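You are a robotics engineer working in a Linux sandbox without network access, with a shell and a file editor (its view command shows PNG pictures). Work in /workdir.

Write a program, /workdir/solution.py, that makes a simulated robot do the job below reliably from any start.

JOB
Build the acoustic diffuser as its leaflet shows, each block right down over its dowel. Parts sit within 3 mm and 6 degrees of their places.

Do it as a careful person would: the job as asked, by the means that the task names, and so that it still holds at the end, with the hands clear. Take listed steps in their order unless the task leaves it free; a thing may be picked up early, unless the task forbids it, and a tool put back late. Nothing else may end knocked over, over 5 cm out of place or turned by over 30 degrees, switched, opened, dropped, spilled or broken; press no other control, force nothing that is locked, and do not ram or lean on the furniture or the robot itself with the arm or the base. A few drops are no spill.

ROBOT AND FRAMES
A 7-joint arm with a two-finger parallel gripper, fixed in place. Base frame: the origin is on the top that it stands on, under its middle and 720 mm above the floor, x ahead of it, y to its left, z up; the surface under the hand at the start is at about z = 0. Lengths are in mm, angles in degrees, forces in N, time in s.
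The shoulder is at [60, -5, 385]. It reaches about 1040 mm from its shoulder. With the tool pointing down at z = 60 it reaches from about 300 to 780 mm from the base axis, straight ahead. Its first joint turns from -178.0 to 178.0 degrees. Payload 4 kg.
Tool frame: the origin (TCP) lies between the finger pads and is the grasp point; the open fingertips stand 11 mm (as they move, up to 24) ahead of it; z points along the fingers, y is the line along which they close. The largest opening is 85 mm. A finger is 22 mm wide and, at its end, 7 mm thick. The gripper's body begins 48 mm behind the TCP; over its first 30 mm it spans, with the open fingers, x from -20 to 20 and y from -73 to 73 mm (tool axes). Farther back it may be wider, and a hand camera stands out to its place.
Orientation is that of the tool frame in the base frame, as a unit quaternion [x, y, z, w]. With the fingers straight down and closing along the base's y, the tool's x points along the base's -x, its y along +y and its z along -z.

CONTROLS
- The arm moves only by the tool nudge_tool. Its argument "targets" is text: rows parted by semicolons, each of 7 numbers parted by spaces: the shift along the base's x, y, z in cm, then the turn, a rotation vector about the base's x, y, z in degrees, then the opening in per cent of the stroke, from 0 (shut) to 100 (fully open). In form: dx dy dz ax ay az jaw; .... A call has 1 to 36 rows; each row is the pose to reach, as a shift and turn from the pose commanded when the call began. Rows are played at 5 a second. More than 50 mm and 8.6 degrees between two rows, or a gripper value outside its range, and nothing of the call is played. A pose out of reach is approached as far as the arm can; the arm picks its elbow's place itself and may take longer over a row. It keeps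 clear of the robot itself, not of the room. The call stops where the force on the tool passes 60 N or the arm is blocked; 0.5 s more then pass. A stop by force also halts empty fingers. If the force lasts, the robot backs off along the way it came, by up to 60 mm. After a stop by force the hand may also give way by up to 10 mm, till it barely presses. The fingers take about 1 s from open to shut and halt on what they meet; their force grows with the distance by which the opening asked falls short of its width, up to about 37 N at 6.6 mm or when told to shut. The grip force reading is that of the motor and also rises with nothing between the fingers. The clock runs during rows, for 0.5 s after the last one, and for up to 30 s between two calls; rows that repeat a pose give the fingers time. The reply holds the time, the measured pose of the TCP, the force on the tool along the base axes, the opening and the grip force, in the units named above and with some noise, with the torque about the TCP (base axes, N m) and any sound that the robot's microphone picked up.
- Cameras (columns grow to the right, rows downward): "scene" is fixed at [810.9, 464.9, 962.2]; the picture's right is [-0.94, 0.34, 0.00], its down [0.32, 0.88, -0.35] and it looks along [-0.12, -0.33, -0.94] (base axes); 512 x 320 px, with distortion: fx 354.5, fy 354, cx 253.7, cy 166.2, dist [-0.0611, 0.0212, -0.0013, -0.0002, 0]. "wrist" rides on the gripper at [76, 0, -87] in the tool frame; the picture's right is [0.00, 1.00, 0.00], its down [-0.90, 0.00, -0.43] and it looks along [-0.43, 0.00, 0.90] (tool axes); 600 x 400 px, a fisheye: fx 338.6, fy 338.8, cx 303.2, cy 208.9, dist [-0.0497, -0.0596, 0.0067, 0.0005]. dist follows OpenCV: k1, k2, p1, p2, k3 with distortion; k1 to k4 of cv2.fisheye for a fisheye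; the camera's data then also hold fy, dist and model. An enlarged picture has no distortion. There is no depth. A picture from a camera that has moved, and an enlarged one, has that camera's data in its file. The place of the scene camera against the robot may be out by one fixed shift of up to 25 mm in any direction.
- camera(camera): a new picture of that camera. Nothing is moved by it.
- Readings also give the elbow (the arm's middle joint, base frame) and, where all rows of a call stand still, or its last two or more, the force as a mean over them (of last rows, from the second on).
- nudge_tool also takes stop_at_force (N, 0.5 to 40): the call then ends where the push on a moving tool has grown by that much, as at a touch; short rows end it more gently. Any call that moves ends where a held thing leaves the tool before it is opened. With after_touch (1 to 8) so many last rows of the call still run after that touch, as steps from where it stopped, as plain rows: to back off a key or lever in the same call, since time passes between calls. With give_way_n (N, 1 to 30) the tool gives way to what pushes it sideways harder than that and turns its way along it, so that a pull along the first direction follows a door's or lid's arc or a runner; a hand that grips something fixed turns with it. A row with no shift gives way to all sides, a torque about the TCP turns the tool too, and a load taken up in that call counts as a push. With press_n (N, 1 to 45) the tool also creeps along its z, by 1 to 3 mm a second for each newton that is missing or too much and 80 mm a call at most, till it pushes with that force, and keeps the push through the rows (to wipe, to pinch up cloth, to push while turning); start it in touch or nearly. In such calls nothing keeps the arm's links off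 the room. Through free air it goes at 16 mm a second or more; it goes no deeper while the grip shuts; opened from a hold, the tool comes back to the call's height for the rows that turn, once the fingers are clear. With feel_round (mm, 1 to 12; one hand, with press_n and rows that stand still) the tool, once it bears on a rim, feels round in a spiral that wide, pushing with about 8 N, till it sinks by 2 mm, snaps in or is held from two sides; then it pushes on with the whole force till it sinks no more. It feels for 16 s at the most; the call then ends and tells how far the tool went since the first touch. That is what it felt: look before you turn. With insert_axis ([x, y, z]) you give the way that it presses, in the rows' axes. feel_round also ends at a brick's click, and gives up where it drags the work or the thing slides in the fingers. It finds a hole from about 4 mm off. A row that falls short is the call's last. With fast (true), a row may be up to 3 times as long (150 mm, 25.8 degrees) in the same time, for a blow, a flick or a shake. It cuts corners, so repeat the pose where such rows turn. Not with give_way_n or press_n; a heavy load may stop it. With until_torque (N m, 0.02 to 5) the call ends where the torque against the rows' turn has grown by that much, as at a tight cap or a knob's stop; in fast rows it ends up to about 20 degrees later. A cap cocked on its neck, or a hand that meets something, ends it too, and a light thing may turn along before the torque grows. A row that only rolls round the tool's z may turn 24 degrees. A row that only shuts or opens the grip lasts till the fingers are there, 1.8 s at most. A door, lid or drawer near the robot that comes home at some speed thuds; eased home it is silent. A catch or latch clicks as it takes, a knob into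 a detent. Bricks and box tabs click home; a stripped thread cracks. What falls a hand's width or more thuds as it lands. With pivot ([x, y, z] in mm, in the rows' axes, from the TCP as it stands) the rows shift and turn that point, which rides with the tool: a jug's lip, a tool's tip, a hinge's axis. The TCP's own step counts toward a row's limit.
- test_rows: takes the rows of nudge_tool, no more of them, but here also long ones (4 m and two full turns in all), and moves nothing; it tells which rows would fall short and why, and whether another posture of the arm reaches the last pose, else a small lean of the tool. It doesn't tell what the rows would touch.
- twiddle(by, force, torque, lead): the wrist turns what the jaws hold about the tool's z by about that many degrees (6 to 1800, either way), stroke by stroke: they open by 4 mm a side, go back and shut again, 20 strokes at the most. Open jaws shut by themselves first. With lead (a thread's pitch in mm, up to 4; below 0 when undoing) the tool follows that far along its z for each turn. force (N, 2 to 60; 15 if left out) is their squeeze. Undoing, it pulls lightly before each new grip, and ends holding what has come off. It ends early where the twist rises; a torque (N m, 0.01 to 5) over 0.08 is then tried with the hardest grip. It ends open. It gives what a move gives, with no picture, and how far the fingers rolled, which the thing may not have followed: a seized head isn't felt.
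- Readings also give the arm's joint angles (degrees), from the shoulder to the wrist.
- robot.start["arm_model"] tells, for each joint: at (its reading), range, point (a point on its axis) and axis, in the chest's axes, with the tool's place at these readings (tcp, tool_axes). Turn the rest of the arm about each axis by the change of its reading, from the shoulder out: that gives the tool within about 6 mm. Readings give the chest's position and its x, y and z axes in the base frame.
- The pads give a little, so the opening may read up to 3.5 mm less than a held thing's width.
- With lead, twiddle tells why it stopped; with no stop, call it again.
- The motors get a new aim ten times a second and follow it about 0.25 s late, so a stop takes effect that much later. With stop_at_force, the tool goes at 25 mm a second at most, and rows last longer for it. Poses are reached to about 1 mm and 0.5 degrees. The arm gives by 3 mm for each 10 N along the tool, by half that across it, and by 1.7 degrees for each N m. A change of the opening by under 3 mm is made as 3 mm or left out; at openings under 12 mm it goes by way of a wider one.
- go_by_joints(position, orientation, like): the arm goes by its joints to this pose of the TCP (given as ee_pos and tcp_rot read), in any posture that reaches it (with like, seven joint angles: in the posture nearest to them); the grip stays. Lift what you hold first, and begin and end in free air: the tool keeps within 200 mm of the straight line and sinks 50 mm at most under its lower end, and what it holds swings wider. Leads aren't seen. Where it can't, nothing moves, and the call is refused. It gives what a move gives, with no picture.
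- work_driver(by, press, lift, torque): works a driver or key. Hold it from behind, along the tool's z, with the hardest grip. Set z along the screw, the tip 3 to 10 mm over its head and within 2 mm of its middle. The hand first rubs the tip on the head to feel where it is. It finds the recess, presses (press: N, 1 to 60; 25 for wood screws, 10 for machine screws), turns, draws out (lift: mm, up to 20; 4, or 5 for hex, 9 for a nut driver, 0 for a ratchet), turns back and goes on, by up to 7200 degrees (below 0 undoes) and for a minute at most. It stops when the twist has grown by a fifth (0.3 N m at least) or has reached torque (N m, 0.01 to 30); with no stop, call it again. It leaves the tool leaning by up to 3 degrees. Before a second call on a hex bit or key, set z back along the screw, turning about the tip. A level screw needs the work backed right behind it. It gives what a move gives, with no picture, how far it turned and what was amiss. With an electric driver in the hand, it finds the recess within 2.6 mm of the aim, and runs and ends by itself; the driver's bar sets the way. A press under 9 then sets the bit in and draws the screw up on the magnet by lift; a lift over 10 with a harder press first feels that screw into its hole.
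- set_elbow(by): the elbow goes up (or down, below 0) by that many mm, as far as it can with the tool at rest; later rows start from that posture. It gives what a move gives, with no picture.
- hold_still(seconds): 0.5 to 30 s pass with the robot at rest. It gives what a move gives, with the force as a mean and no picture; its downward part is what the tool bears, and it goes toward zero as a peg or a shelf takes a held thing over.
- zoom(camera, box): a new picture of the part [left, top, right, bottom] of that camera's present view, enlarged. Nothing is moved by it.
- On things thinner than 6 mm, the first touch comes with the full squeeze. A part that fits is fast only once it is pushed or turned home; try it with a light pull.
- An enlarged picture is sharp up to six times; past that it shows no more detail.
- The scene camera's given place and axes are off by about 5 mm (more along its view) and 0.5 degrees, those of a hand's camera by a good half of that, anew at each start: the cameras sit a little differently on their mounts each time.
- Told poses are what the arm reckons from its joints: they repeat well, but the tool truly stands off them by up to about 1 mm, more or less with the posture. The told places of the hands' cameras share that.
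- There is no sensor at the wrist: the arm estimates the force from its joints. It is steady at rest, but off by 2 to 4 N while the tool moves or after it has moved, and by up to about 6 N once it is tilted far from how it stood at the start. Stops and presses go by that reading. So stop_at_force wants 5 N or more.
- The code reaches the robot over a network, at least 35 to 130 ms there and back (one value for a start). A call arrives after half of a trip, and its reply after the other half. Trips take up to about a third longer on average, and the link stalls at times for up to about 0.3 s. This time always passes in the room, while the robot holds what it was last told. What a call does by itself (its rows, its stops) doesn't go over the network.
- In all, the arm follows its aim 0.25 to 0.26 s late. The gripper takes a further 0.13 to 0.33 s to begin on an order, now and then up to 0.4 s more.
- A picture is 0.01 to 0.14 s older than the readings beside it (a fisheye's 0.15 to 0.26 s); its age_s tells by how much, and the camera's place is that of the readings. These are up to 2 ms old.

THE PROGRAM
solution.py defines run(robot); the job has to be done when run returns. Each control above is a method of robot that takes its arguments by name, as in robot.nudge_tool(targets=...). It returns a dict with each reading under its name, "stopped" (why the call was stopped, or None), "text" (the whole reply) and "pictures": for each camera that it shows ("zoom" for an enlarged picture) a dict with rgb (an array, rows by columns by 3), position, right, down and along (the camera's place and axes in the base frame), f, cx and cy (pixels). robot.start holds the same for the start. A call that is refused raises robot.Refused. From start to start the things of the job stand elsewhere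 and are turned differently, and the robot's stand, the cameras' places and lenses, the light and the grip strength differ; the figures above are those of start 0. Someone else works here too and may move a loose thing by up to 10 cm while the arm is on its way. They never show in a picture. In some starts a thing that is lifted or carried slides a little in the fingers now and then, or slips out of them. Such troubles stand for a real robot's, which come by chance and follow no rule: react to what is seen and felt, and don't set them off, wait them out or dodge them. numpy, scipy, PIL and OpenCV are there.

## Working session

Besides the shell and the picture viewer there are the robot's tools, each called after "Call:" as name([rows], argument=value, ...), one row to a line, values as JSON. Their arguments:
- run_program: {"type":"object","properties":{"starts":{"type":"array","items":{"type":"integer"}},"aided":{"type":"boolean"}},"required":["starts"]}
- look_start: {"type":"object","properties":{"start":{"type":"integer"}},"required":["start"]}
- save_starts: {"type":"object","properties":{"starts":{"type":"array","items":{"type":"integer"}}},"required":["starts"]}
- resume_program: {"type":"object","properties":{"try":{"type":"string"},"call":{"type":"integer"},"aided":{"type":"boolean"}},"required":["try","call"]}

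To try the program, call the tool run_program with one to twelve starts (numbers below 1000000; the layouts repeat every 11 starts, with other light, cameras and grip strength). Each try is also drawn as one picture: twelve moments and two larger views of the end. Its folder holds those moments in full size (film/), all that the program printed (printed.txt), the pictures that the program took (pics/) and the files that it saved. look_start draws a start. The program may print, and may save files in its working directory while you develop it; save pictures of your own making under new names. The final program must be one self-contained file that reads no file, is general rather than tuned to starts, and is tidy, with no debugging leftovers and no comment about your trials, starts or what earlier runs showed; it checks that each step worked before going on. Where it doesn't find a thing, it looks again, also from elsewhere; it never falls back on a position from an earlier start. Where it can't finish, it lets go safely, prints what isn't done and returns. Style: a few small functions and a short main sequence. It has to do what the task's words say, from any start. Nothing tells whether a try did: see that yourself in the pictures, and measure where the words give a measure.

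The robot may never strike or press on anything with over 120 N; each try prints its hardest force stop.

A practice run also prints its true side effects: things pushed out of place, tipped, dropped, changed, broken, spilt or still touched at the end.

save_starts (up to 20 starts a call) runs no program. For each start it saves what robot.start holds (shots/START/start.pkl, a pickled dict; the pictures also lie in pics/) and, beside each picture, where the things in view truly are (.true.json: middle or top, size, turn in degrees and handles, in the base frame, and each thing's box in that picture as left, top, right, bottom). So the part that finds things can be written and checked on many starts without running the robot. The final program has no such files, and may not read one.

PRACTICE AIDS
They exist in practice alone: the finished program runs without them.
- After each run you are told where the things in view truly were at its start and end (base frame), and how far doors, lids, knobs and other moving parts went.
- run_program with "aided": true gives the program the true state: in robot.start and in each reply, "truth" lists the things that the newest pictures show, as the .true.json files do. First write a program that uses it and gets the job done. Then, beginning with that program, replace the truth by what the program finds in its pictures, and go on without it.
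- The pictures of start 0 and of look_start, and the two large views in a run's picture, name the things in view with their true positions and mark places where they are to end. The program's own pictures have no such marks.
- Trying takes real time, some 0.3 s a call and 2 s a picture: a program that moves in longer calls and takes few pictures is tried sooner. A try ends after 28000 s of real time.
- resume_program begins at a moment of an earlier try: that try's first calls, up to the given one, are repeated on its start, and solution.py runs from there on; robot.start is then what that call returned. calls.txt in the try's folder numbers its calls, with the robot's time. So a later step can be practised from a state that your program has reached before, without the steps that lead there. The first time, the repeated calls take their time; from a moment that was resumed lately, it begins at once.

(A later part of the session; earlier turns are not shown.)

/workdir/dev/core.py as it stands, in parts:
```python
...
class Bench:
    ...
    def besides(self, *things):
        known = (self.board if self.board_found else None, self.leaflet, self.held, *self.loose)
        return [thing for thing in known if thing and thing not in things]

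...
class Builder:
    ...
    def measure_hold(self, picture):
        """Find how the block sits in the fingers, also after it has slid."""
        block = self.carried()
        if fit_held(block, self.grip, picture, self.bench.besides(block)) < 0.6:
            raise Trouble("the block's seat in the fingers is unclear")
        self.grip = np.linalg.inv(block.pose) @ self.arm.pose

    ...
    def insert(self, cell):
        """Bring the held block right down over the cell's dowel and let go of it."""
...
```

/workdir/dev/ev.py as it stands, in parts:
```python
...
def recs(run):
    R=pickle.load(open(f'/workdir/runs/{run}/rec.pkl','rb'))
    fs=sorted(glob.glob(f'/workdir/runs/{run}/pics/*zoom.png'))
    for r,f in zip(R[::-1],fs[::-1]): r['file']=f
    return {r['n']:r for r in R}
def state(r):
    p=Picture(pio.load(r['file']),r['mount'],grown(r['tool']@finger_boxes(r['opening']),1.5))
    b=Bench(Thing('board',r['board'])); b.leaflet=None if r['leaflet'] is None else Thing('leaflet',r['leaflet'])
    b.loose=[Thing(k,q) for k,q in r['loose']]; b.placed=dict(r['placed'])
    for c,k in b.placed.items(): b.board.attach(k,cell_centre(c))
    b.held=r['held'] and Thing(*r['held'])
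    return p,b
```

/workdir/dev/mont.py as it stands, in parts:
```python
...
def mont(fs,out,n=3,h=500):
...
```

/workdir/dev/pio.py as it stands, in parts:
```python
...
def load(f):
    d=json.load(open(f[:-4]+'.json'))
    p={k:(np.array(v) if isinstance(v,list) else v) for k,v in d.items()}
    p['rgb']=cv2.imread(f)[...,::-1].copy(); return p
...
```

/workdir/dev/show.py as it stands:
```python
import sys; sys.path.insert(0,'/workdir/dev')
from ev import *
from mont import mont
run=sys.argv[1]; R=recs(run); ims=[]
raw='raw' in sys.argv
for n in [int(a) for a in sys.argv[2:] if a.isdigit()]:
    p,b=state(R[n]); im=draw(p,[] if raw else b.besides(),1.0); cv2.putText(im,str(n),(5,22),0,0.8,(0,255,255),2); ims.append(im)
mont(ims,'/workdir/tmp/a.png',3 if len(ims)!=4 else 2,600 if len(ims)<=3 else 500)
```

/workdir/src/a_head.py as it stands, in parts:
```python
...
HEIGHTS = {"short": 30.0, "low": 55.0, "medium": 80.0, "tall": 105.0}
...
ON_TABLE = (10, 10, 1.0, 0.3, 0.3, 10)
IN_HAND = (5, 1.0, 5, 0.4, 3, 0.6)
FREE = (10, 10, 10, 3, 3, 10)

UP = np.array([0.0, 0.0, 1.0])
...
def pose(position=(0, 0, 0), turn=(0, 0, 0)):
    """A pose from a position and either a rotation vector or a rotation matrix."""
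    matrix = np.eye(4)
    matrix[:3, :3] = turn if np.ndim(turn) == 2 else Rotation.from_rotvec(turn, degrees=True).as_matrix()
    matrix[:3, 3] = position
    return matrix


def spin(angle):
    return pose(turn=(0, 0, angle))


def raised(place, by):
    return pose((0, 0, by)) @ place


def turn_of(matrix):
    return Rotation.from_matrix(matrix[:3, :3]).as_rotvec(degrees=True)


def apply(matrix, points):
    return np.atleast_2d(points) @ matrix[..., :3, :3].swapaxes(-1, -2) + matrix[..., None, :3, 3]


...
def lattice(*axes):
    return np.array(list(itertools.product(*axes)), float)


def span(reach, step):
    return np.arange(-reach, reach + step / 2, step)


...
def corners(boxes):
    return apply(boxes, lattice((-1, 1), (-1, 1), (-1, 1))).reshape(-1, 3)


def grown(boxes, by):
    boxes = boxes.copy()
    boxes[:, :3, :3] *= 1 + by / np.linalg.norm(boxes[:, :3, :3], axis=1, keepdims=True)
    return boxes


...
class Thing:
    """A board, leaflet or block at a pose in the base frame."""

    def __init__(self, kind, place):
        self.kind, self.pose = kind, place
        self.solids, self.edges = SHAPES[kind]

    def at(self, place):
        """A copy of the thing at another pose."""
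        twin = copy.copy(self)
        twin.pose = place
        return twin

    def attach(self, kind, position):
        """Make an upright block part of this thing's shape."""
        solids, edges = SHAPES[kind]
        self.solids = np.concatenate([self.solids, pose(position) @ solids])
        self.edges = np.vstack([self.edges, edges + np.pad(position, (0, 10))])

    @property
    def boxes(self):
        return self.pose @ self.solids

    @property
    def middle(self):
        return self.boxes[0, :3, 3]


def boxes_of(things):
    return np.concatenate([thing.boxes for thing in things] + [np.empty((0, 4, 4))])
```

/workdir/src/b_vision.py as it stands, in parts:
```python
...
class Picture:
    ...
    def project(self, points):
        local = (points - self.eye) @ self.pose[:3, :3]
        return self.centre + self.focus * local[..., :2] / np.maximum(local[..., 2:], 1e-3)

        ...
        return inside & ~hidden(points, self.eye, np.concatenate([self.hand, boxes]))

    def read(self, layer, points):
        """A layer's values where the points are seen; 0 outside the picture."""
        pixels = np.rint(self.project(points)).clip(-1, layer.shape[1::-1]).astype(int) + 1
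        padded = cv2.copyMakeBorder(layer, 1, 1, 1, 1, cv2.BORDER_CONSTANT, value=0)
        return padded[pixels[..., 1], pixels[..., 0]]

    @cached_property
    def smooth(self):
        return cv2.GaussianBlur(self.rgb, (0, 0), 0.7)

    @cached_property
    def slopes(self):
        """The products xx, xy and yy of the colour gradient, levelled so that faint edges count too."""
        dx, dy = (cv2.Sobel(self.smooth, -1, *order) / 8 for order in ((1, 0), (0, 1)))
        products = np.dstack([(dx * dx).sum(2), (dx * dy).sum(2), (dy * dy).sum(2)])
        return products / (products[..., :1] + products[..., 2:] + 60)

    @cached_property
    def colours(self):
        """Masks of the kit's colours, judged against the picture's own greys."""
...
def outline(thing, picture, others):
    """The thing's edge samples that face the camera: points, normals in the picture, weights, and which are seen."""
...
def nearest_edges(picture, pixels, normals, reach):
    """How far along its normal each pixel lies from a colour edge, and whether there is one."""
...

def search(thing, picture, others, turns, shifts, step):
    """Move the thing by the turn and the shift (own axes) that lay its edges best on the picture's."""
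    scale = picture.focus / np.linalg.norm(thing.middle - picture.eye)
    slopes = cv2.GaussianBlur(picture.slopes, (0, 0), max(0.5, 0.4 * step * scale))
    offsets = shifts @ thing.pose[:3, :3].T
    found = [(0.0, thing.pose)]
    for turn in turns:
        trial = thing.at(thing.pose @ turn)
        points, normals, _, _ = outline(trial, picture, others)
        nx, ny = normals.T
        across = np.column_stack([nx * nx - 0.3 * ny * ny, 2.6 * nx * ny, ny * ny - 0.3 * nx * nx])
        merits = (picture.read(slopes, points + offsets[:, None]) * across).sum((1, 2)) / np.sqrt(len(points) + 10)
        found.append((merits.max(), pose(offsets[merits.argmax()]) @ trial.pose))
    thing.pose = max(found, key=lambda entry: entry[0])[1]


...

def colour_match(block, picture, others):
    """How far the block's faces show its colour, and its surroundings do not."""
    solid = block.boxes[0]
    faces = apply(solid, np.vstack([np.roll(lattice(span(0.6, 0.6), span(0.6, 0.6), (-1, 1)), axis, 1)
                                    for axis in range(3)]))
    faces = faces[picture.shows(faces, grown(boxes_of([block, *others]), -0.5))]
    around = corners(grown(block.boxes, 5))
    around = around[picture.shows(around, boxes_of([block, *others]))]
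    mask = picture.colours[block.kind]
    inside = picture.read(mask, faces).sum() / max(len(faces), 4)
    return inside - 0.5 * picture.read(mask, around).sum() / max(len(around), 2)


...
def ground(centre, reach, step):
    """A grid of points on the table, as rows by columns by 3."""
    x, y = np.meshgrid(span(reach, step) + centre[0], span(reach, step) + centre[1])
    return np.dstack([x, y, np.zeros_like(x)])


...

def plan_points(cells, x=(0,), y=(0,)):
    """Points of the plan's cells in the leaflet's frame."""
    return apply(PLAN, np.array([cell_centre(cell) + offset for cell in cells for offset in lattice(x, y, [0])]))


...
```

View /workdir/start0/pics/000_scene.png

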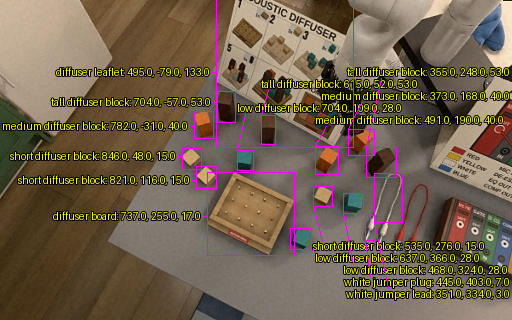

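```bash
cd /workdir && for s in 14 17 15 19 21; do echo "=== $s"; grep -v "hold change\|align err\|board True\| lower " runs/013_start$s/log.txt | cut -c1-260 | awk '!seen[substr($0,index($0,"]")+1)]++' | tail -22; done
```

```text
=== 14
[142 224s] INSERT (0, 2)
[154 243s] PLACED (0, 2)
[154 243s] PICK medium(540.5,284.1,0.1/46.9) lean 0 roll 16
[162 256s] INSERT (2, 1)
    [163 257s] STOP stopped in row 5: the held thing left the tool; the commande pos [545.8, 277.5, 228.6] F [-0.1, 0.5, -1.0] open 0.0
[163] TROUBLE in travel: the block slipped out of the fingers
[163 257s] SURVEY True True True ['medium']
    TRUE tilted {'name': 'medium diffuser block', 'centre': [564.0, 283.0, 19.0], 'size': [38.0, 38.0, 80.0], 'yaw': -55.0, 'tilt': 90, 'foot_top_z': [0.0, 38.0]}
[187 311s] PICK medium(786.0,-22.9,-2.1/51.9) lean 8 roll 54
[208 346s] PLACED (2, 1)
[223] TROUBLE in travel: the arm was stopped on its way
Traceback (most recent call last):
  File "solution.py", line 1143, in run
    try: _run(STATE['spy'])
         ~~~~^^^^^^^^^^^^^^
  File "solution.py", line 1083, in run
    build_step(builder, kind)
    ~~~~~~~~~~^^^^^^^^^^^^^^^
  File "solution.py", line 1076, in build_step
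    raise Trouble(f"the {kind} blocks are not all set: {reason}")
<run_path>.Trouble: the medium blocks are not all set: the arm was stopped on its way
END cpu 52
=== 17
[144 240s] PLACED (0, 2)
[144 240s] PICK medium(531.6,49.4,-0.8/59.2) lean 0 roll 53
[152 252s] INSERT (2, 1)
[163 271s] PLACED (2, 1)
[163 271s] PICK medium(773.3,378.6,-1.0/69.9) lean 25 roll 42
[171 282s] INSERT (1, 0)
    [172 284s] STOP stopped in row 5: the held thing left the tool; the commande pos [765.3, 355.1, 229.1] F [2.2, 1.7, -1.6] open 0.0
[172] TROUBLE in travel: the block slipped out of the fingers
[172 284s] SURVEY True True True ['medium']
    TRUE tilted {'name': 'medium diffuser block', 'centre': [660.0, 395.0, 19.0], 'size': [38.0, 38.0, 80.0], 'yaw': 66.0, 'tilt': 90, 'foot_top_z': [0.0, 38.0]}
[187] TROUBLE in travel: the arm was stopped on its way
Traceback (most recent call last):
  File "solution.py", line 1143, in run
    try: _run(STATE['spy'])
         ~~~~^^^^^^^^^^^^^^
  File "solution.py", line 1083, in run
    build_step(builder, kind)
    ~~~~~~~~~~^^^^^^^^^^^^^^^
  File "solution.py", line 1076, in build_step
    raise Trouble(f"the {kind} blocks are not all set: {reason}")
<run_path>.Trouble: the medium blocks are not all set: the arm was stopped on its way
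END cpu 40
=== 15
[37] TROUBLE in travel: the block slipped out of the fingers
[37 70s] SURVEY True True True ['short']
    [43 83s] gone [] new ['short(804.0,107.5,-0.4/32.3)'] moved []
[43 83s] PICK short(804.0,107.5,-0.4/32.3) lean 8 roll 24
[59 109s] PLACED (1, 2)
[59 109s] PICK short(854.2,-4.4,-0.8/26.9) lean 20 roll 27
[67 120s] INSERT (0, 0)
[106] TROUBLE in lower: the block slipped out of the fingers
    [107 164s] STOP stopped in row 3: the held thing left the tool; the commande pos [586.9, 73.0, 141.9] F [1.0, 0.7, 0.3] open 0.0
    TRUE tilted {'name': 'short diffuser block', 'centre': [599.0, 64.0, 41.0], 'size': [38.0, 38.0, 30.0], 'yaw': 47.0, 'tilt': 11, 'foot_top_z': [22.0, 61.0]}
[130] TROUBLE in advance: no short block is to be seen
Traceback (most recent call last):
  File "solution.py", line 1143, in run
    try: _run(STATE['spy'])
         ~~~~^^^^^^^^^^^^^^
  File "solution.py", line 1083, in run
    build_step(builder, kind)
    ~~~~~~~~~~^^^^^^^^^^^^^^^
  File "solution.py", line 1076, in build_step
    raise Trouble(f"the {kind} blocks are not all set: {reason}")
<run_path>.Trouble: the short blocks are not all set: no short block is to be seen
END cpu 213
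=== 19
    [37] heard: thud
[37] TROUBLE in travel: the block slipped out of the fingers
[37 65s] SURVEY True True True ['short']
    TRUE tilted {'name': 'short diffuser block', 'centre': [714.0, 140.0, 45.0], 'size': [38.0, 38.0, 30.0], 'yaw': -45.0, 'tilt': 81, 'foot_top_z': [20.0, 71.0]}
[61 122s] PICK short(847.7,81.0,-0.6/-37.0) lean 21 roll -43
[77 149s] PLACED (1, 2)
[101] TROUBLE in advance: no short block is to be seen
    [201 469s] gone ['medium(747.9,-60.6,0.2/34.1)'] new [] moved []
[211 497s] SURVEY True True True ['short', 'medium']
    [213 502s] gone [] new ['medium(747.6,-60.9,0.0/32.4)'] moved []
    [267 643s] gone ['medium(748.0,-60.4,0.5/34.1)'] new ['medium(748.5,-59.5,-0.2/32.9)'] moved []
Traceback (most recent call last):
  File "solution.py", line 1143, in run
    try: _run(STATE['spy'])
         ~~~~^^^^^^^^^^^^^^
  File "solution.py", line 1083, in run
    build_step(builder, kind)
    ~~~~~~~~~~^^^^^^^^^^^^^^^
  File "solution.py", line 1076, in build_step
    raise Trouble(f"the {kind} blocks are not all set: {reason}")
<run_path>.Trouble: the short blocks are not all set: no short block is to be seen
END cpu 248
=== 21
[53 93s] SURVEY True True True ['short']
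    TRUE tilted {'name': 'short diffuser block', 'centre': [393.0, 221.0, 15.0], 'size': [38.0, 38.0, 30.0], 'yaw': -7.0, 'tilt': 180, 'foot_top_z': [0.0, 30.0]}
    [57 99s] gone [] new ['short(392.0,220.3,-0.1/-6.2)'] moved []
[57 99s] PICK short(392.0,220.3,-0.1/-6.2) lean -0 roll -40
[121] TROUBLE in insert: the block does not go over its dowel
[121 176s] SET_DOWN
[128 186s] PICK short(404.0,172.6,0.0/26.6) lean -0 roll 0
    TRUE tilted {'name': 'short diffuser block', 'centre': [405.0, 172.0, 15.0], 'size': [38.0, 38.0, 30.0], 'yaw': 26.0, 'tilt': 180, 'foot_top_z': [0.0, 30.0]}
    [495 618s] board False [-0. -0.  0.  0. -0.  0.] m [1.   0.06]
[499 625s] PICK short(580.0,466.6,0.0/41.9) lean -0 roll 0
    TRUE tilted {'name': 'short diffuser block', 'centre': [581.0, 467.0, 15.0], 'size': [38.0, 38.0, 30.0], 'yaw': 41.0, 'tilt': 180, 'foot_top_z': [0.0, 30.0]}
Traceback (most recent call last):
  File "solution.py", line 1143, in run
    try: _run(STATE['spy'])
         ~~~~^^^^^^^^^^^^^^
  File "solution.py", line 1083, in run
    build_step(builder, kind)
    ~~~~~~~~~~^^^^^^^^^^^^^^^
  File "solution.py", line 1076, in build_step
    raise Trouble(f"the {kind} blocks are not all set: {reason}")
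<run_path>.Trouble: the short blocks are not all set: the block does not go over its dowel
END cpu 55
```

```bash
cd /workdir && cat runs/013_start14/printed.txt | tail -40; head -30 runs/013_start14/calls.txt | cut -c1-250
```

```text
1 0.1 s zoom
2 2.6 s nudge_tool
3 3.8 s nudge_tool
4 7.5 s nudge_tool
5 7.8 s zoom
6 8.7 s zoom
7 12.5 s nudge_tool
8 12.6 s zoom
9 13.5 s zoom
10 17.4 s nudge_tool
11 17.4 s zoom
12 18.4 s zoom
13 29.2 s nudge_tool
14 29.2 s zoom
15 31.0 s nudge_tool
16 31.0 s zoom
17 32.5 s nudge_tool
18 36.3 s nudge_tool
19 37.9 s nudge_tool
20 37.9 s zoom
21 41.6 s nudge_tool
22 41.7 s zoom
23 42.9 s nudge_tool
24 43.0 s zoom
25 44.1 s nudge_tool
26 46.5 s nudge_tool
27 47.4 s nudge_tool
28 47.5 s zoom
29 48.6 s nudge_tool
30 51.2 s nudge_tool
```

```bash
cd /workdir && python3 - <<'E'
import sys; sys.path.insert(0,'dev')
from ev import *
for s in (15,19,14,17,21):
    R=recs(f'013_start{s}'); print(s,[n for n in R][:200])
E
python3 dev/show.py 013_start19 39 41 43 45 47 49 raw; cat dev/mont.py dev/pio.py
```

```text
15 [14, 16, 20, 22, 24, 30, 32, 36, 41, 43, 45, 47, 51, 53, 55, 61, 63, 67, 69, 71, 75, 79, 83, 87, 92, 97, 103, 110, 112, 114, 116, 118, 120, 122, 124, 126, 128, 130, 132, 134, 136, 138, 140, 142, 144, 146, 148, 150, 152, 154, 156, 158, 160, 162, 164, 166, 168, 170, 172, 174, 176, 178, 180, 182, 184, 186, 188, 190, 192, 194, 196, 198, 200, 202, 204, 206, 208, 210, 212, 214, 216, 218, 220, 222, 224, 226, 228, 230, 232, 234, 236, 238, 240, 242, 244, 246, 248, 250, 252, 254, 256, 258, 260, 262, 264, 266, 268, 270, 272, 274, 276, 278, 280, 282, 284, 286, 288, 290, 292, 294, 296, 298, 300, 302, 304, 306, 308, 310, 312, 314, 316, 318, 320, 322, 324, 326, 328, 330, 332, 334, 336, 338, 340, 342, 344, 346, 348, 350, 352, 354, 356, 358, 360, 362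, 364, 366, 368, 370, 372]
19 [14, 16, 20, 22, 24, 30, 32, 36, 41, 43, 45, 47, 49, 51, 53, 55, 57, 59, 61, 63, 65, 69, 71, 73, 81, 83, 85, 87, 89, 91, 93, 95, 97, 99, 101, 103, 105, 107, 109, 111, 113, 115, 117, 119, 121, 123, 125, 127, 129, 131, 133, 135, 137, 139, 141, 143, 145, 147, 149, 151, 153, 155, 157, 159, 161, 163, 165, 167, 169, 171, 173, 175, 177, 179, 181, 183, 185, 187, 189, 191, 193, 195, 197, 199, 201, 203, 205, 207, 209, 211, 213, 215, 217, 219, 221, 223, 225, 227, 229, 231, 233, 235, 237, 239, 241, 243, 245, 247, 249, 251, 253, 255, 257, 259, 261, 263, 265, 267, 269, 271, 273, 275, 277, 279, 281, 283, 285, 287, 289, 291, 293, 295, 297, 299, 301, 303, 305, 307, 309, 311, 313, 315, 317, 319, 321, 323, 325, 327, 329, 331, 333, 335, 337, 339, 341, 343, 345, 347, 349, 351, 353, 355, 357, 359, 361, 363, 365]
14 [14, 16, 20, 22, 24, 28, 34, 36, 40, 42, 44, 50, 52, 56, 58, 60, 66, 68, 70, 72, 76, 78, 80, 86, 92, 94, 98, 100, 102, 105, 112, 114, 118, 120, 122, 127, 136, 138, 142, 144, 146, 149, 156, 158, 162, 167, 169, 171, 173, 175, 177, 179, 181, 183, 185, 187, 189, 191, 195, 197, 199, 203, 212, 214, 216, 218, 220, 222]
17 [14, 16, 20, 22, 24, 30, 32, 36, 38, 40, 46, 48, 52, 54, 56, 63, 65, 69, 71, 73, 76, 84, 86, 90, 92, 94, 97, 105, 107, 111, 113, 115, 118, 124, 126, 130, 132, 134, 138, 146, 148, 152, 154, 156, 159, 165, 167, 171, 176, 178, 180, 182, 184, 186]
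21 [14, 16, 20, 22, 24, 30, 32, 36, 38, 40, 46, 48, 52, 57, 59, 61, 65, 67, 69, 73, 77, 81, 85, 89, 93, 97, 101, 106, 113, 117, 123, 124, 130, 132, 136, 138, 140, 144, 148, 154, 158, 163, 167, 172, 176, 181, 186, 191, 197, 198, 204, 206, 210, 212, 214, 218, 222, 229, 233, 237, 241, 245, 249, 253, 257, 264, 270, 271, 277, 279, 283, 285, 287, 291, 295, 302, 306, 312, 316, 320, 324, 328, 335, 339, 345, 346, 352, 354, 358, 360, 362, 366, 370, 374, 381, 385, 389, 393, 398, 402, 406, 411, 418, 419, 425, 427, 431, 433, 435, 442, 449, 454, 458, 462, 466, 470, 476, 480, 484, 488, 494, 495, 501, 503, 507, 509, 511, 515, 519, 523, 527, 531, 535, 539, 543, 548, 555, 560]
import sys,cv2,numpy as np
def mont(fs,out,n=3,h=500):
    ims=[]
    for f in fs:
        a=cv2.imread(f) if isinstance(f,str) else f
        s=h/a.shape[0]; a=cv2.resize(a,None,fx=s,fy=s,interpolation=cv2.INTER_AREA if s<1 else cv2.INTER_CUBIC)
        if isinstance(f,str): cv2.putText(a,f.split('/')[-1][:-4],(5,18),0,0.6,(0,255,255),2)
        ims.append(a)
    rows=[np.hstack(ims[i:i+n]) for i in range(0,len(ims),n)]
    w=max(r.shape[1] for r in rows)
    cv2.imwrite(out,np.vstack([np.pad(r,((0,0),(0,w-r.shape[1]),(0,0))) for r in rows]))
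if __name__=='__main__': mont(sys.argv[3:],'/workdir/tmp/a.png',int(sys.argv[1]),int(sys.argv[2]))
import json,cv2,numpy as np
def load(f):
    d=json.load(open(f[:-4]+'.json'))
    p={k:(np.array(v) if isinstance(v,list) else v) for k,v in d.items()}
    p['rgb']=cv2.imread(f)[...,::-1].copy(); return p
def proj(p,X):
    d=X-p['position']; z=d@p['along']
    return np.stack([p['cx']+p['f']*(d@p['right'])/z,p['cy']+p['f']*(d@p['down'])/z],-1)
import pickle
def shot(s,cam):
    """start picture as a pinhole picture"""
    p=dict(pickle.load(open(f'/workdir/shots/{s}/start.pkl','rb'))['pictures'][cam])
    K=np.array([[p['f'],0,p['cx']],[0,p['fy'],p['cy']],[0,0,1]])
    if p['model']=='fisheye':
        N=np.array([[320,0,300],[0,320,300],[0,0,1.]]); m=cv2.fisheye.initUndistortRectifyMap(K,np.array(p['dist']),np.eye(3),N,(600,600),cv2.CV_32FC1)
    else:
        N=K.copy(); N[1,1]=N[0,0]; m=cv2.initUndistortRectifyMap(K,np.array(p['dist']),np.eye(3),N,p['rgb'].shape[1::-1],cv2.CV_32FC1)
    p['rgb']=cv2.remap(p['rgb'],*m,cv2.INTER_LINEAR); p['f'],p['cx'],p['cy']=N[0,0],N[0,2],N[1,2]
    return p
def truth(s):
    out=[]
    for k in [k for k in range(s%11,40,11) if k!=23]:
        for cam in('scene','wrist'):
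            for t in json.load(open(f'/workdir/shots/{k}/pics/000_{cam}.true.json'))['things']:
                if not any(t['name']==o['name'] and t['centre']==o['centre'] for o in out): out.append(t)
    return outTraceback (most recent call last):
  File "/workdir/dev/show.py", line 7, in <module>
    p,b=state(R[n]); im=draw(p,[] if raw else b.besides(),1.0); cv2.putText(im,str(n),(5,22),0,0.8,(0,255,255),2); ims.append(im)
              ~^^^
KeyError: 39
```

```bash
cd /workdir && python3 dev/show.py 013_start19 41 43 45 47 71 73 raw
```

```text
(no output)
```

View /workdir/tmp/a.png

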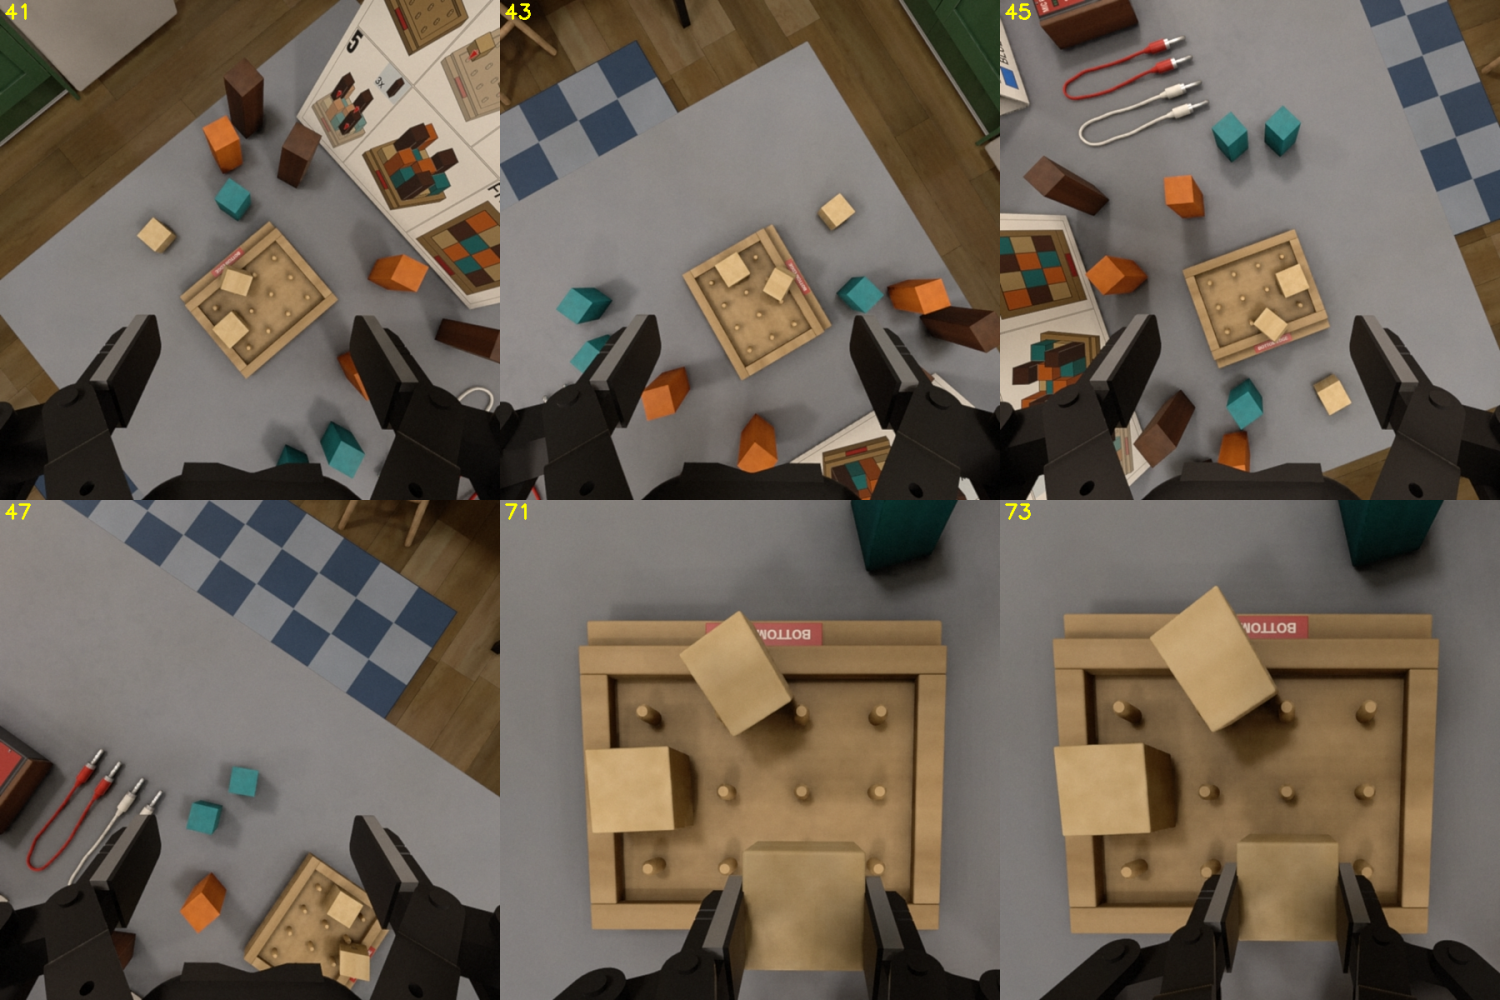

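```bash
cd /workdir && python3 - <<'E'
import sys; sys.path.insert(0,'dev')
from ev import *
from mont import mont
ims=[]
for run,c,ns in (('013_start14',(564,283,19),(167,169,171,173,175,177,179,181)),('013_start17',(660,395,19),(176,178,180,182,184,186)),('013_start21',(393,221,15),(57,59,61,65)),('013_start15',(599,64,41),(110,112,114,116,118,120))):
    R=recs(run)
    for n in ns:
        p,b=state(R[n]); u=p.project(np.array(c,float)); r=int(75*p.focus/np.linalg.norm(p.eye-c))
        im=cv2.getRectSubPix(np.uint8(p.rgb[...,::-1]),(2*r,2*r),(float(u[0]),float(u[1]))); im=cv2.resize(im,(240,240),interpolation=cv2.INTER_CUBIC)
        cv2.putText(im,f'{n} {r}',(5,22),0,0.6,(0,255,255),2); ims.append(im)
mont(ims,'tmp/a.png',6,240)
E
```

```text
(no output)
```

View /workdir/tmp/a.png

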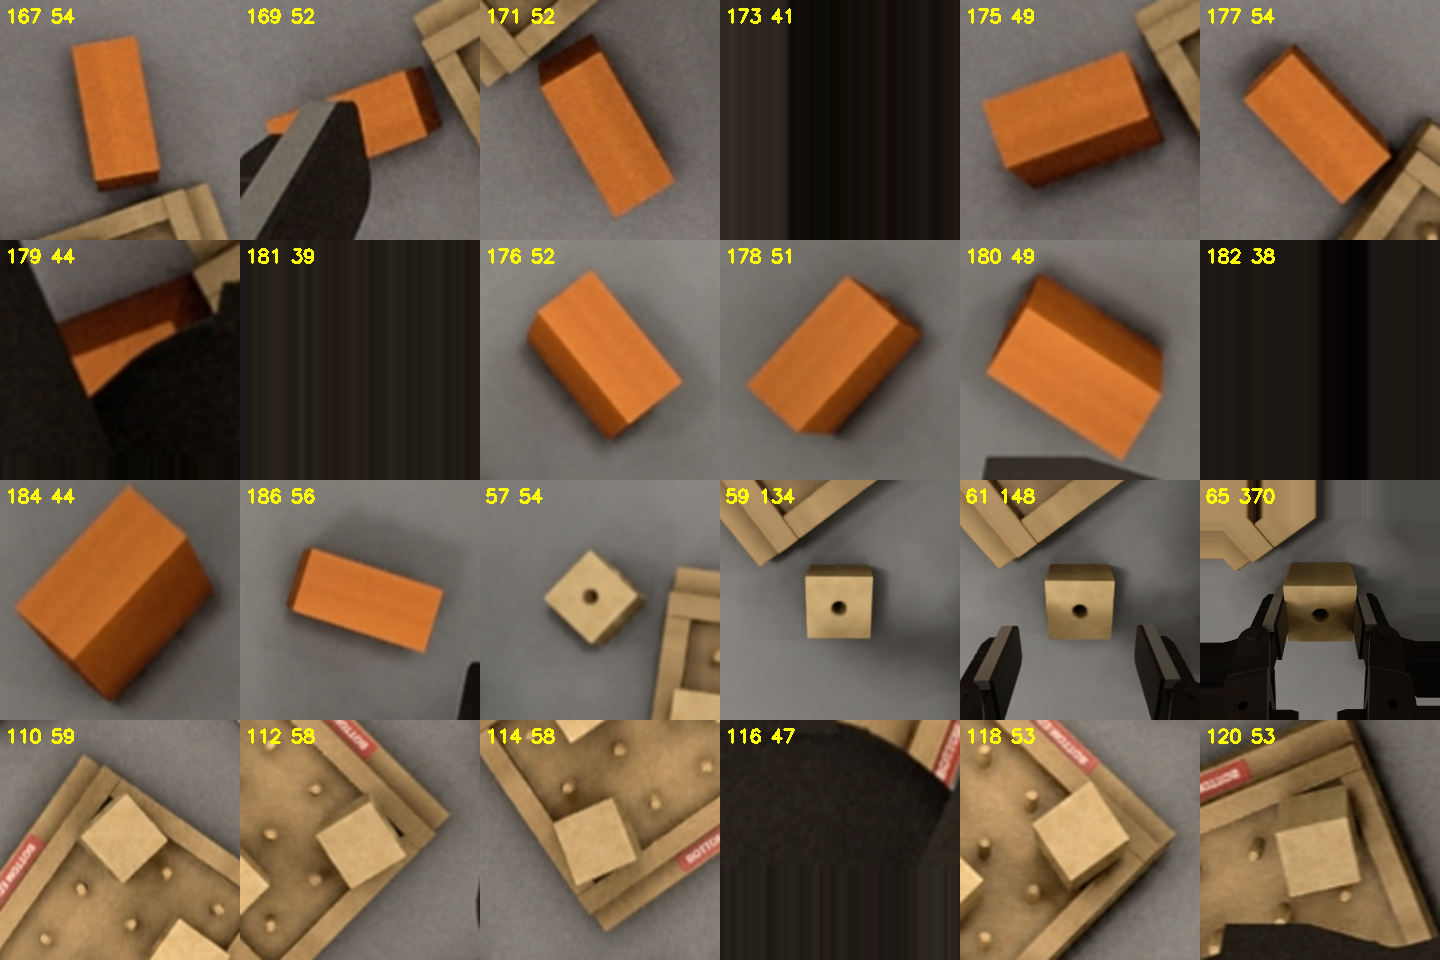

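```bash
cd /workdir && cp -r src tmp/src_v1 && python3 - <<'E'
import re
s=open('src/b_vision.py').read()

old=s[s.index("    def read(self, layer, points):"):s.index("    @cached_property\n    def smooth")]
new='''    def read(self, layer, points):
        """A layer's values where the points are seen; 0 outside the picture."""
        pixels = np.float32(self.project(points).reshape(-1, points.shape[-2], 2)).clip(-9, 9999)
        return cv2.remap(layer, pixels, None, cv2.INTER_NEAREST).reshape(points.shape[:-1] + layer.shape[2:])

    def silhouette(self, boxes):
        """A mask of what the boxes cover."""
        mask = np.zeros(self.rgb.shape[:2], np.float32)
        for solid in boxes:
            cv2.fillConvexPoly(mask, cv2.convexHull(np.int32(self.project(corners(solid)).clip(-9999, 9999))), 1)
        return mask

    def scale(self, point):
        """Pixels to the mm at a point."""
        return self.focus / np.linalg.norm(point - self.eye)

'''
s=s.replace(old,new)

old=s[s.index("def search(thing"):s.index("def colour_match")]
new='''def search(thing, pictures, others, turns, shifts, step):
    """The thing's poses after each turn and the shift (own axes) that lays its edges on the pictures'; best first."""
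    layers = [cv2.GaussianBlur(picture.slopes, (0, 0), max(0.5, 0.4 * step * picture.scale(thing.middle)))
              for picture in pictures]
    offsets, found = shifts @ thing.pose[:3, :3].T, []
    for turn in turns:
        trial, merits, count = thing.at(thing.pose @ turn), np.zeros(len(offsets)), 10
        for picture, slopes in zip(pictures, layers):
            points, normals, _, _ = outline(trial, picture, others)
            if len(points):
                nx, ny = normals.T
                across = np.column_stack([nx * nx - 0.3 * ny * ny, 2.6 * nx * ny, ny * ny - 0.3 * nx * nx])
                merits += picture.read(slopes, points + offsets[:, None]).reshape(len(offsets), -1) @ across.ravel()
                count += len(points)
        found.append((merits.max() / np.sqrt(count), pose(offsets[merits.argmax()]) @ trial.pose))
    return [place for _, place in sorted(found, key=lambda entry: -entry[0])]


def edge_errors(thing, picture, others, reach):
    """For each edge sample: how it moves with the thing's pose, its offset, a pixel's size there, and its weight."""
    points, normals, weights, seen = outline(thing, picture, others)
    if len(points) < 12:
        return np.empty((0, 9)), 0.0
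    pixels = picture.project(points)
    offsets, found = nearest_edges(picture, pixels, normals, reach)
    size = (points - picture.eye) @ picture.pose[:3, 2] / picture.focus
    tilt = ((pixels - picture.centre) * normals).sum(1) / picture.focus
    pull = np.column_stack([normals, -tilt]) @ picture.pose[:3, :3].T @ thing.pose[:3, :3]
    twist = np.radians(np.cross(apply(np.linalg.inv(thing.pose), points), pull))
    return np.column_stack([pull, twist, offsets, size, found * weights]), seen.mean()


def refine(thing, pictures, others, slack):
    """Fit the thing's pose to the pictures' edges; gives the shares of its edges that match and that are seen."""
    guess, stiffness = thing.pose, 1 / np.square(slack)
    for reach in (5, 4, 3, 2.5, 2.5):
        errors, seen = zip(*(edge_errors(thing, picture, others, reach) for picture in pictures))
        if not any(seen):
            return 0.0, 0.0
        slopes, (offsets, size, weights) = np.vstack(errors)[:, :6], np.vstack(errors)[:, 6:].T
        drift = np.linalg.inv(guess) @ thing.pose
        drift, change = np.r_[drift[:3, 3], turn_of(drift)], np.zeros(6)
        for softness in (reach / 2, reach / 4, reach / 5):
            misfit = offsets - slopes @ change / size
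            trust = weights / (0.2 + 0.1 * size ** 2) / (1 + (misfit / softness) ** 2) ** 2
            change = np.linalg.solve((slopes.T * trust) @ slopes + np.diag(stiffness),
                                     (slopes.T * trust) @ (offsets * size) - stiffness * drift)
        thing.pose = thing.pose @ pose(change[:3], change[3:])
    return np.mean((weights > 0) & (np.abs(misfit) < 0.7 + 0.2 / size)), sum(seen)


def settle(thing, picture, others, reach, angle, step=1.5):
    """Fit a thing that lies within reach and angle of its pose, at the same height and tilt."""
    level = pose(thing.middle) if thing.tilt > 1 else thing.pose
    radius = np.linalg.norm(corners(thing.boxes)[:, :2] - thing.middle[:2], axis=1).max()
    turns = [np.linalg.inv(thing.pose) @ level @ spin(turn) @ np.linalg.inv(level) @ thing.pose
             for turn in span(angle, angle / np.ceil(np.radians(angle) * radius / step / 1.5))]
    shifts = lattice(span(reach, step), span(reach, step), [0]) @ thing.pose[:3, :3].T @ level[:3, :3].T
    thing.pose = search(thing, [picture], others, turns, shifts, step)[0]
    return refine(thing, [picture], others, ON_TABLE if thing.tilt < 1 else FALLEN)


def fit_held(block, grip, picture, others):
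    """Fit a block that may have slid or swung between the pads; gives the share of its edges that match."""
    pads, fits = grip @ pose((0, 0, 15)), []
    for angles, reach, step, bonus in (([0], 2.5, 0.5, 1.08), (span(12, 2), 10, 1.0, 1.0)):
        turns = [pads @ pose(turn=(0, angle, 0)) @ np.linalg.inv(pads) for angle in angles]
        shifts = lattice(span(reach, step), span(2, step), span(reach, step))
        trial = block.at(search(block, [picture], others, turns, shifts, step)[0])
        match = refine(trial, [picture], others, IN_HAND)[0]
        fits.append((bonus * match * len(outline(trial, picture, others)[0]), match, trial.pose))
        if match > 0.92:
            break
    _, match, block.pose = max(fits, key=lambda entry: entry[0])
    return match


'''
s=s.replace(old,new)
open('src/b_vision.py','w').write(s)
E
grep -n "refine(" src/*.py dev/ev.py tmp/t5.py tmp/t10.py; cat tmp/t10.py; cat tmp/t6.py; python3 -c "
import pickle;d=pickle.load(open('shots/0/start.pkl','rb'));print([(j['range']) for j in d['arm_model']['joints']] if isinstance(d['arm_model'],dict) and 'joints' in d['arm_model'] else d['arm_model'])"
```

```text
src/b_vision.py:142:def refine(thing, pictures, others, slack):
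src/b_vision.py:169:    return refine(thing, [picture], others, ON_TABLE if thing.tilt < 1 else FALLEN)
src/b_vision.py:179:        match = refine(trial, [picture], others, IN_HAND)[0]
src/f_skills.py:24:            if min(refine(board, picture, [], FREE)[0] for _ in range(2)) > 0.7:
dev/ev.py:37:        b=Thing('board',tb.pose.copy()); settle(b,p,[],10,3,2.0); refine(b,p,[],FREE); refine(b,p,[],FREE); sight.append((p,b))
import sys; sys.path.insert(0,'dev')
from ev import *
import collections
rows=[]
for run in sys.argv[1:]:
    R=recs(run); last=None
    for n,r in R.items():
        if not r['held']: last=None; continue
        k=r['held'][0]
        T=[t for t in r['truth'] if t['name'].startswith(k+' diff')]
        if not T: continue
        t=min(T,key=lambda t:np.linalg.norm(t['centre']-r['tool'][:3,3]))
        if last is None: last=r['grip']; L=round(stance(last)[1]); cnt=0
        cnt+=1
        if cnt>5 or t['tilt']>20: continue
        p,b=state(r)
        h=b.held.at(r['tool']@np.linalg.inv(last))
        m=fit_held(h,last,p,b.besides(b.held),r['tool']) if fit_held.__code__.co_argcount>4 else fit_held(h,last,p,b.besides(b.held))
        new=np.linalg.inv(h.pose)@r['tool']; d=last@np.linalg.inv(new); last=new
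        tilt=np.degrees(np.arccos(h.pose[2,2]))
        e=h.pose[:3,:3].T@(h.middle-t['centre'])
        rows.append((run,n,k,L,m,tilt,t['tilt'],e,np.r_[d[:3,3],turn_of(d)],cnt))
G=collections.defaultdict(list)
for r in rows: G[(r[2]=='short',r[3])].append(r)
for k in sorted(G):
    g=G[k]; ch=np.array([r[8] for r in g if r[9]>1] or [np.zeros(6)])
    print(k,len(g),'match p10 %.2f'%np.percentile([r[4] for r in g],10),'tilt err p50/p90/max',np.percentile([abs(r[5]-r[6]) for r in g],[50,90,100]),'z',np.percentile([r[7][2] for r in g],[5,50,95]),'chg p80',np.percentile(abs(ch),80,axis=0))
for r in rows:
    if abs(r[5]-r[6])>1.3 or abs(r[7]).max()>2.6 or r[4]<0.7 or abs(r[8][4])>2: print(r[0][4:],r[1],r[2],r[3],'m %.2f tilt %.1f/%d'%r[4:7],r[7],r[8])
import sys; sys.path.insert(0,'dev')
from ev import *
TRUE=dict(zip(CELLS,[list(HEIGHTS)[i] for i in [0,2,1,3, 3,1,2,0, 2,0,3,1]]))
class A: opening=47
for s in range(11):
    T=true_things(s); t0=time.time()
    bench=Bench([t for t in T if t.kind=='board'][0]); bench.leaflet=[t for t in T if t.kind=='leaflet'][0]
    bench.loose=[t for t in T if t.kind in HEIGHTS]
    # unmodelled things
    fr=pose((328,-441,0),(0,0,-135)) if s in(6,10) else None
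    ref={0:(445,403,135),5:(599,-12+0,90)}
    if fr is None:
        plug6=pose((304,21,0),(0,0,-135)); rel=np.linalg.inv(plug6)@pose((328,-441,0),(0,0,-135))
        fr=(pose((445,403,0),(0,0,135)) if s!=5 else pose((599,-30,0),(0,0,90)))@rel
    card=Thing('leaflet',fr)
    out=[];cg=999
    for kind in HEIGHTS:
        for i in range(3):
            cells=[c for c in CELLS if TRUE[c]==kind and c not in bench.placed]
            mv=best_move(bench,[b for b in bench.loose if b.kind==kind],[bench.seat(c) for c in cells],LEANS)
            if not mv: out.append(kind+':NONE'); break
            b,g,ix=mv; tool=b.pose@g
            col=lambda t,o:np.concatenate([arm_boxes(raised(t,z),o) for z in(0,20,45,80,130)])
            r1=gap(col(tool,54),bench.obstacles(b)[:-1]); cg=min(cg,gap(col(tool,54),card.boxes))
            bench.loose.remove(b)
            e,goal=best_turn(bench.seat(cells[ix]),g,47,bench.obstacles())
            r2=gap(col(goal@g,47),bench.obstacles())
            out.append(f'L{stance(tool)[1]:.0f} r{roll(tool):.0f}/{roll(goal@g):.0f} g{r1:.0f}/{r2:.0f}')
            bench.placed[cells[ix]]=kind; bench.board.attach(kind,cell_centre(cells[ix]))
    print(s,' | '.join(out),'card',fr[:2,3].round(),round(cg),'%.1f'%(time.time()-t0))
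{'at': [-1.79, 34.86, -39.03, 83.04, 22.5, 69.95, 140.14], 'range': [[-175.0, 175.0], [-126.0, 126.0], [-175.0, 175.0], [2.0, 145.0], [-175.0, 175.0], [-117.0, 117.0], [-175.0, 175.0]], 'point': [[60.0, 0.0, -128.3], [59.8, -5.4, 0.0], [179.8, -15.5, 172.7], [296.9, -14.2, 347.6], [444.1, 116.5, 278.7], [520.3, 180.5, 242.5], [520.4, 180.8, 75.1]], 'axis': [[0.0, 0.0, 1.0], [0.0312, 0.9995, 0.0], [-0.5714, 0.0178, -0.8205], [-0.4922, 0.7926, 0.3599], [-0.7211, -0.6028, 0.3415], [-0.6413, 0.7673, 0.0003], [-0.001, -0.0012, 1.0]], 'slides': [False, False, False, False, False, False, False], 'tcp': [520.5, 181.0, -67.0], 'tool_axes': [[-1.0, -0.0005, -0.001], [-0.0005, 1.0, 0.0012], [0.001, 0.0012, -1.0]]}
```

```bash
cd /workdir && python3 - <<'E'
s=open('src/b_vision.py').read()
old=s[s.index("def search(thing"):s.index("def edge_errors")]
new='''def search(thing, pictures, others, places, shifts, step):
    """Each of the places, shifted so that the thing's edges lie on the pictures'; the best comes first."""
    layers = [cv2.GaussianBlur(picture.slopes, (0, 0), max(0.5, 0.4 * step * picture.scale(thing.middle)))
              for picture in pictures]
    found = []
    for place in places:
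        merits, count = np.zeros(len(shifts)), 10
        for picture, slopes in zip(pictures, layers):
            points, normals, _, _ = outline(thing.at(place), picture, others)
            if len(points):
                nx, ny = normals.T
                across = np.column_stack([nx * nx - 0.3 * ny * ny, 2.6 * nx * ny, ny * ny - 0.3 * nx * nx])
                merits += picture.read(slopes, points + shifts[:, None]).reshape(len(shifts), -1) @ across.ravel()
                count += len(points)
        found.append((merits.max() / np.sqrt(count), pose(shifts[merits.argmax()]) @ place))
    return [place for _, place in sorted(found, key=lambda entry: -entry[0])]


'''
s=s.replace(old,new)
old=s[s.index("def settle(thing"):s.index("def colour_match")]
new='''def settle(thing, picture, others, reach, angle, step=1.5):
    """Fit a thing that rests within reach and angle of its pose, at about the same height and tilt."""
    radius = np.linalg.norm((corners(thing.boxes[0]) - thing.middle)[:, :2], axis=1).max()
    places = [about(thing.middle, turn * UP) @ thing.pose
              for turn in span(angle, angle / np.ceil(np.radians(angle) * radius / step / 1.5))]
    thing.pose = search(thing, [picture], others, places, lattice(span(reach, step), span(reach, step), [0]), step)[0]
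    return refine(thing, [picture], others, ON_TABLE if thing.standing else FALLEN)


def fit_held(block, tool, picture, others):
    """Fit a block that may have slid or swung between the pads; gives the share of its edges that match."""
    pads, fits = apply(tool, 15 * UP)[0], []
    for angles, reach, step, bonus in (([0], 2.5, 0.5, 1.08), (span(14, 2), 16, 1.0, 1.0)):
        places = [about(pads, angle * tool[:3, 1]) @ block.pose for angle in angles]
        shifts = lattice(span(reach, step), span(2, step), span(reach, step)) @ block.pose[:3, :3].T
        for place in search(block, [picture], others, places, shifts, step)[:4]:
            trial = block.at(place)
            match = refine(trial, [picture], others, IN_HAND)[0]
            fits.append((bonus * match * len(outline(trial, picture, others)[0]), match, trial.pose))
        if match > 0.92:
            break
    _, match, block.pose = max(fits, key=lambda entry: entry[0])
    return match


'''
s=s.replace(old,new)
old="def plan_points("
new='''def guess_fallen(pictures, kind, others, centre):
    """Places where the pictures agree on a well-lit face of this kind's colour that no known thing accounts for."""
    grid = np.stack([ground(centre, 400, 4.0) + z * UP for z in range(30, 150, 8)])
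    alike = boxes_of([thing for thing in others if thing.kind in (kind, "leaflet")])
    total, views = 0, 0.7
    for picture in pictures:
        size = picture.scale(centre)
        clear = 1 - picture.silhouette(np.concatenate([picture.hand, grown(alike, 3)]))
        lit = picture.smooth.sum(2) * picture.colours[kind] * clear
        disc = cv2.getStructuringElement(cv2.MORPH_ELLIPSE, (int(9 * size) * 2 + 1,) * 2)
        faces = cv2.GaussianBlur(cv2.erode(lit, disc), (0, 0), 5 * size)
        total = total + picture.read(faces - cv2.GaussianBlur(faces, (0, 0), 30 * size), grid)
        views = views + picture.read(clear, grid)
    merit = total / views
    peaks = (merit == ndimage.maximum_filter(merit, (15, 11, 11))) & (merit > 0.3 * merit.max())
    return grid[peaks][np.argsort(-merit[peaks])]


def fit_fallen(kind, face, pictures, others):
    """The block, lying any way, that best fits the pictures below this face, and how well they bear it out."""
    block = Thing(kind, pose(face - (0, 0, 19 + HEIGHTS[kind] / 2)))
    turns = [Rotation.from_euler("ZYZ", (yaw, tilt, spun), degrees=True).as_rotvec(degrees=True)
             for tilt in range(0, 91, 15) for spun in range(0, 90, 15)
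             for yaw in np.arange(0, 360, 15 / np.sin(np.radians(tilt + 1)))]
    sketch = block.at(block.pose)
    sketch.edges = block.edges[::4]
    places = search(sketch, pictures, [], [about(block.middle, turn) @ block.pose for turn in turns],
                    lattice(span(15, 3), span(15, 3), span(12, 4)), 4)
    fits = []
    for place in places[:10]:
        nearby = [about(block.at(place).middle, turn) @ place for turn in lattice(*[span(6, 6)] * 3)]
        trial = block.at(search(sketch.at(place), pictures, [], nearby, lattice(*[span(4, 2)] * 3), 2)[0])
        for _ in range(2):
            match, seen = refine(trial, pictures, others, ANYHOW)
        fits.append((match * min(seen / 1.5, 1), trial))
    return max(fits, key=lambda entry: entry[0])


def plan_points('''
s=s.replace(old,new,1)
open('src/b_vision.py','w').write(s)

s=open('src/a_head.py').read()
s=s.replace("FREE = (10, 10, 10, 3, 3, 10)\n","FALLEN = (3, 3, 3, 1, 1, 1)\nANYHOW = (10, 10, 10, 10, 10, 10)\nFREE = (10, 10, 10, 3, 3, 10)\n")
s=s.replace('''def raised(place, by):''','''def about(centre, turn):
    """The motion that turns everything about a point."""
    return pose(centre, turn) @ pose(-centre)


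def raised(place, by):''')
s=s.replace('''    @property
    def middle(self):
        return self.boxes[0, :3, 3]
''','''    @property
    def middle(self):
        return self.boxes[0, :3, 3]

    @property
    def standing(self):
        """Whether it stands upright on the table."""
        return self.pose[2, 2] > 0.996 and abs(self.pose[2, 3]) < 6
''')
open('src/a_head.py','w').write(s)
s=open('src/f_skills.py').read()
s=s.replace("refine(board, picture, [], FREE)","refine(board, [picture], [], FREE)").replace("fit_held(block, self.grip, picture","fit_held(block, self.arm.pose, picture")
open('src/f_skills.py','w').write(s)
E
sed -i 's/refine(b,p,\[\]/refine(b,[p],[]/g' dev/ev.py
cat src/[a-z]_*.py > dev/core.py
cat > tmp/t11.py <<'E'
import sys; sys.path.insert(0,'dev')
from ev import *
from mont import mont
ims=[]
for run,kind,c,sets in (('013_start14','medium',(564,283,19),[(167,169,171),(171,175),(175,177,179)]),('013_start17','medium',(660,395,19),[(176,178,180),(182,184,186)]),('013_start21','short',(393,221,15),[(57,)]),('013_start15','short',(599,64,41),[(110,112,114),(114,118,120),(110,112)]),('013_start19','short',(714,140,45),[(41,43,45),(45,47,49),(41,43),(49,51,53)])):
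    R=recs(run)
    for ns in sets:
        P=[state(R[n])[0] for n in ns]; b=state(R[ns[-1]])[1]
        t0=time.time(); G=guess_fallen(P,kind,b.besides(),b.board.middle); t1=time.time()
        d=np.linalg.norm(G-(np.array(c)+19*UP),axis=1); print(run,ns,len(G),'rank',d.argmin(),G[d.argmin()]-c,'%.1fs'%(t1-t0))
        for i,g in enumerate(G[:3]):
            t1=time.time(); m,t=fit_fallen(kind,g,P,b.besides())
            print('    ',i,g,'m %.2f'%m,'err',t.middle-c,'tilt %.1f'%np.degrees(np.arccos(t.pose[2,2])),'col',np.round([colour_match(t,p,b.besides()) for p in P],2),'%.1fs'%(time.time()-t1))
E
python3 tmp/t11.py
```

```text
013_start14 (167, 169, 171) 2 rank 1 [-12.98  17.08  19.  ] 0.8s
     0 [643.02  76.08 110.  ] m 0.78 err [  97.8  -206.9    23.42] tilt 103.0 col [0.22 0.13 0.13] 10.7s
     1 [551.02 300.08  38.  ] m 1.00 err [-2.33  0.57 -0.7 ] tilt 89.2 col [0.7  0.67 0.52] 6.2s
013_start14 (171, 175) 6 rank 1 [ 11.57 -15.04  11.  ] 0.3s
     0 [643.57  75.96 102.  ] m 0.64 err [  76.35 -208.57   38.74] tilt 4.1 col [0.5  0.61] 5.8s
     1 [575.57 267.96  30.  ] m 0.91 err [-1.7   0.99 -0.93] tilt 89.7 col [0.52 0.7 ] 6.5s
     2 [551.57 299.96  38.  ] m 0.91 err [-1.71  0.99 -0.93] tilt 90.3 col [0.52 0.7 ] 6.5s
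013_start14 (175, 177, 179) 8 rank 1 [ 10.81 -18.82  19.  ] 0.6sTraceback (most recent call last):
  File "/workdir/tmp/t11.py", line 13, in <module>
    print('    ',i,g,'m %.2f'%m,'err',t.middle-c,'tilt %.1f'%np.degrees(np.arccos(t.pose[2,2])),'col',np.round([colour_match(t,p,b.besides()) for p in P],2),'%.1fs'%(time.time()-t1))
                                                                                                                ~~~~~~~~~~~~^^^^^^^^^^^^^^^^^
  File "/workdir/dev/core.py", line 457, in colour_match
    inside = picture.read(mask, faces).sum() / max(len(faces), 4)
             ~~~~~~~~~~~~^^^^^^^^^^^^^
  File "/workdir/dev/core.py", line 293, in read
    pixels = np.float32(self.project(points).reshape(-1, points.shape[-2], 2)).clip(-9, 9999)
                        ~~~~~~~~~~~~~~~~~~~~~~~~~~~~^^^^^^^^^^^^^^^^^^^^^^^^^
ValueError: cannot reshape array of size 0 into shape (0,2)
```

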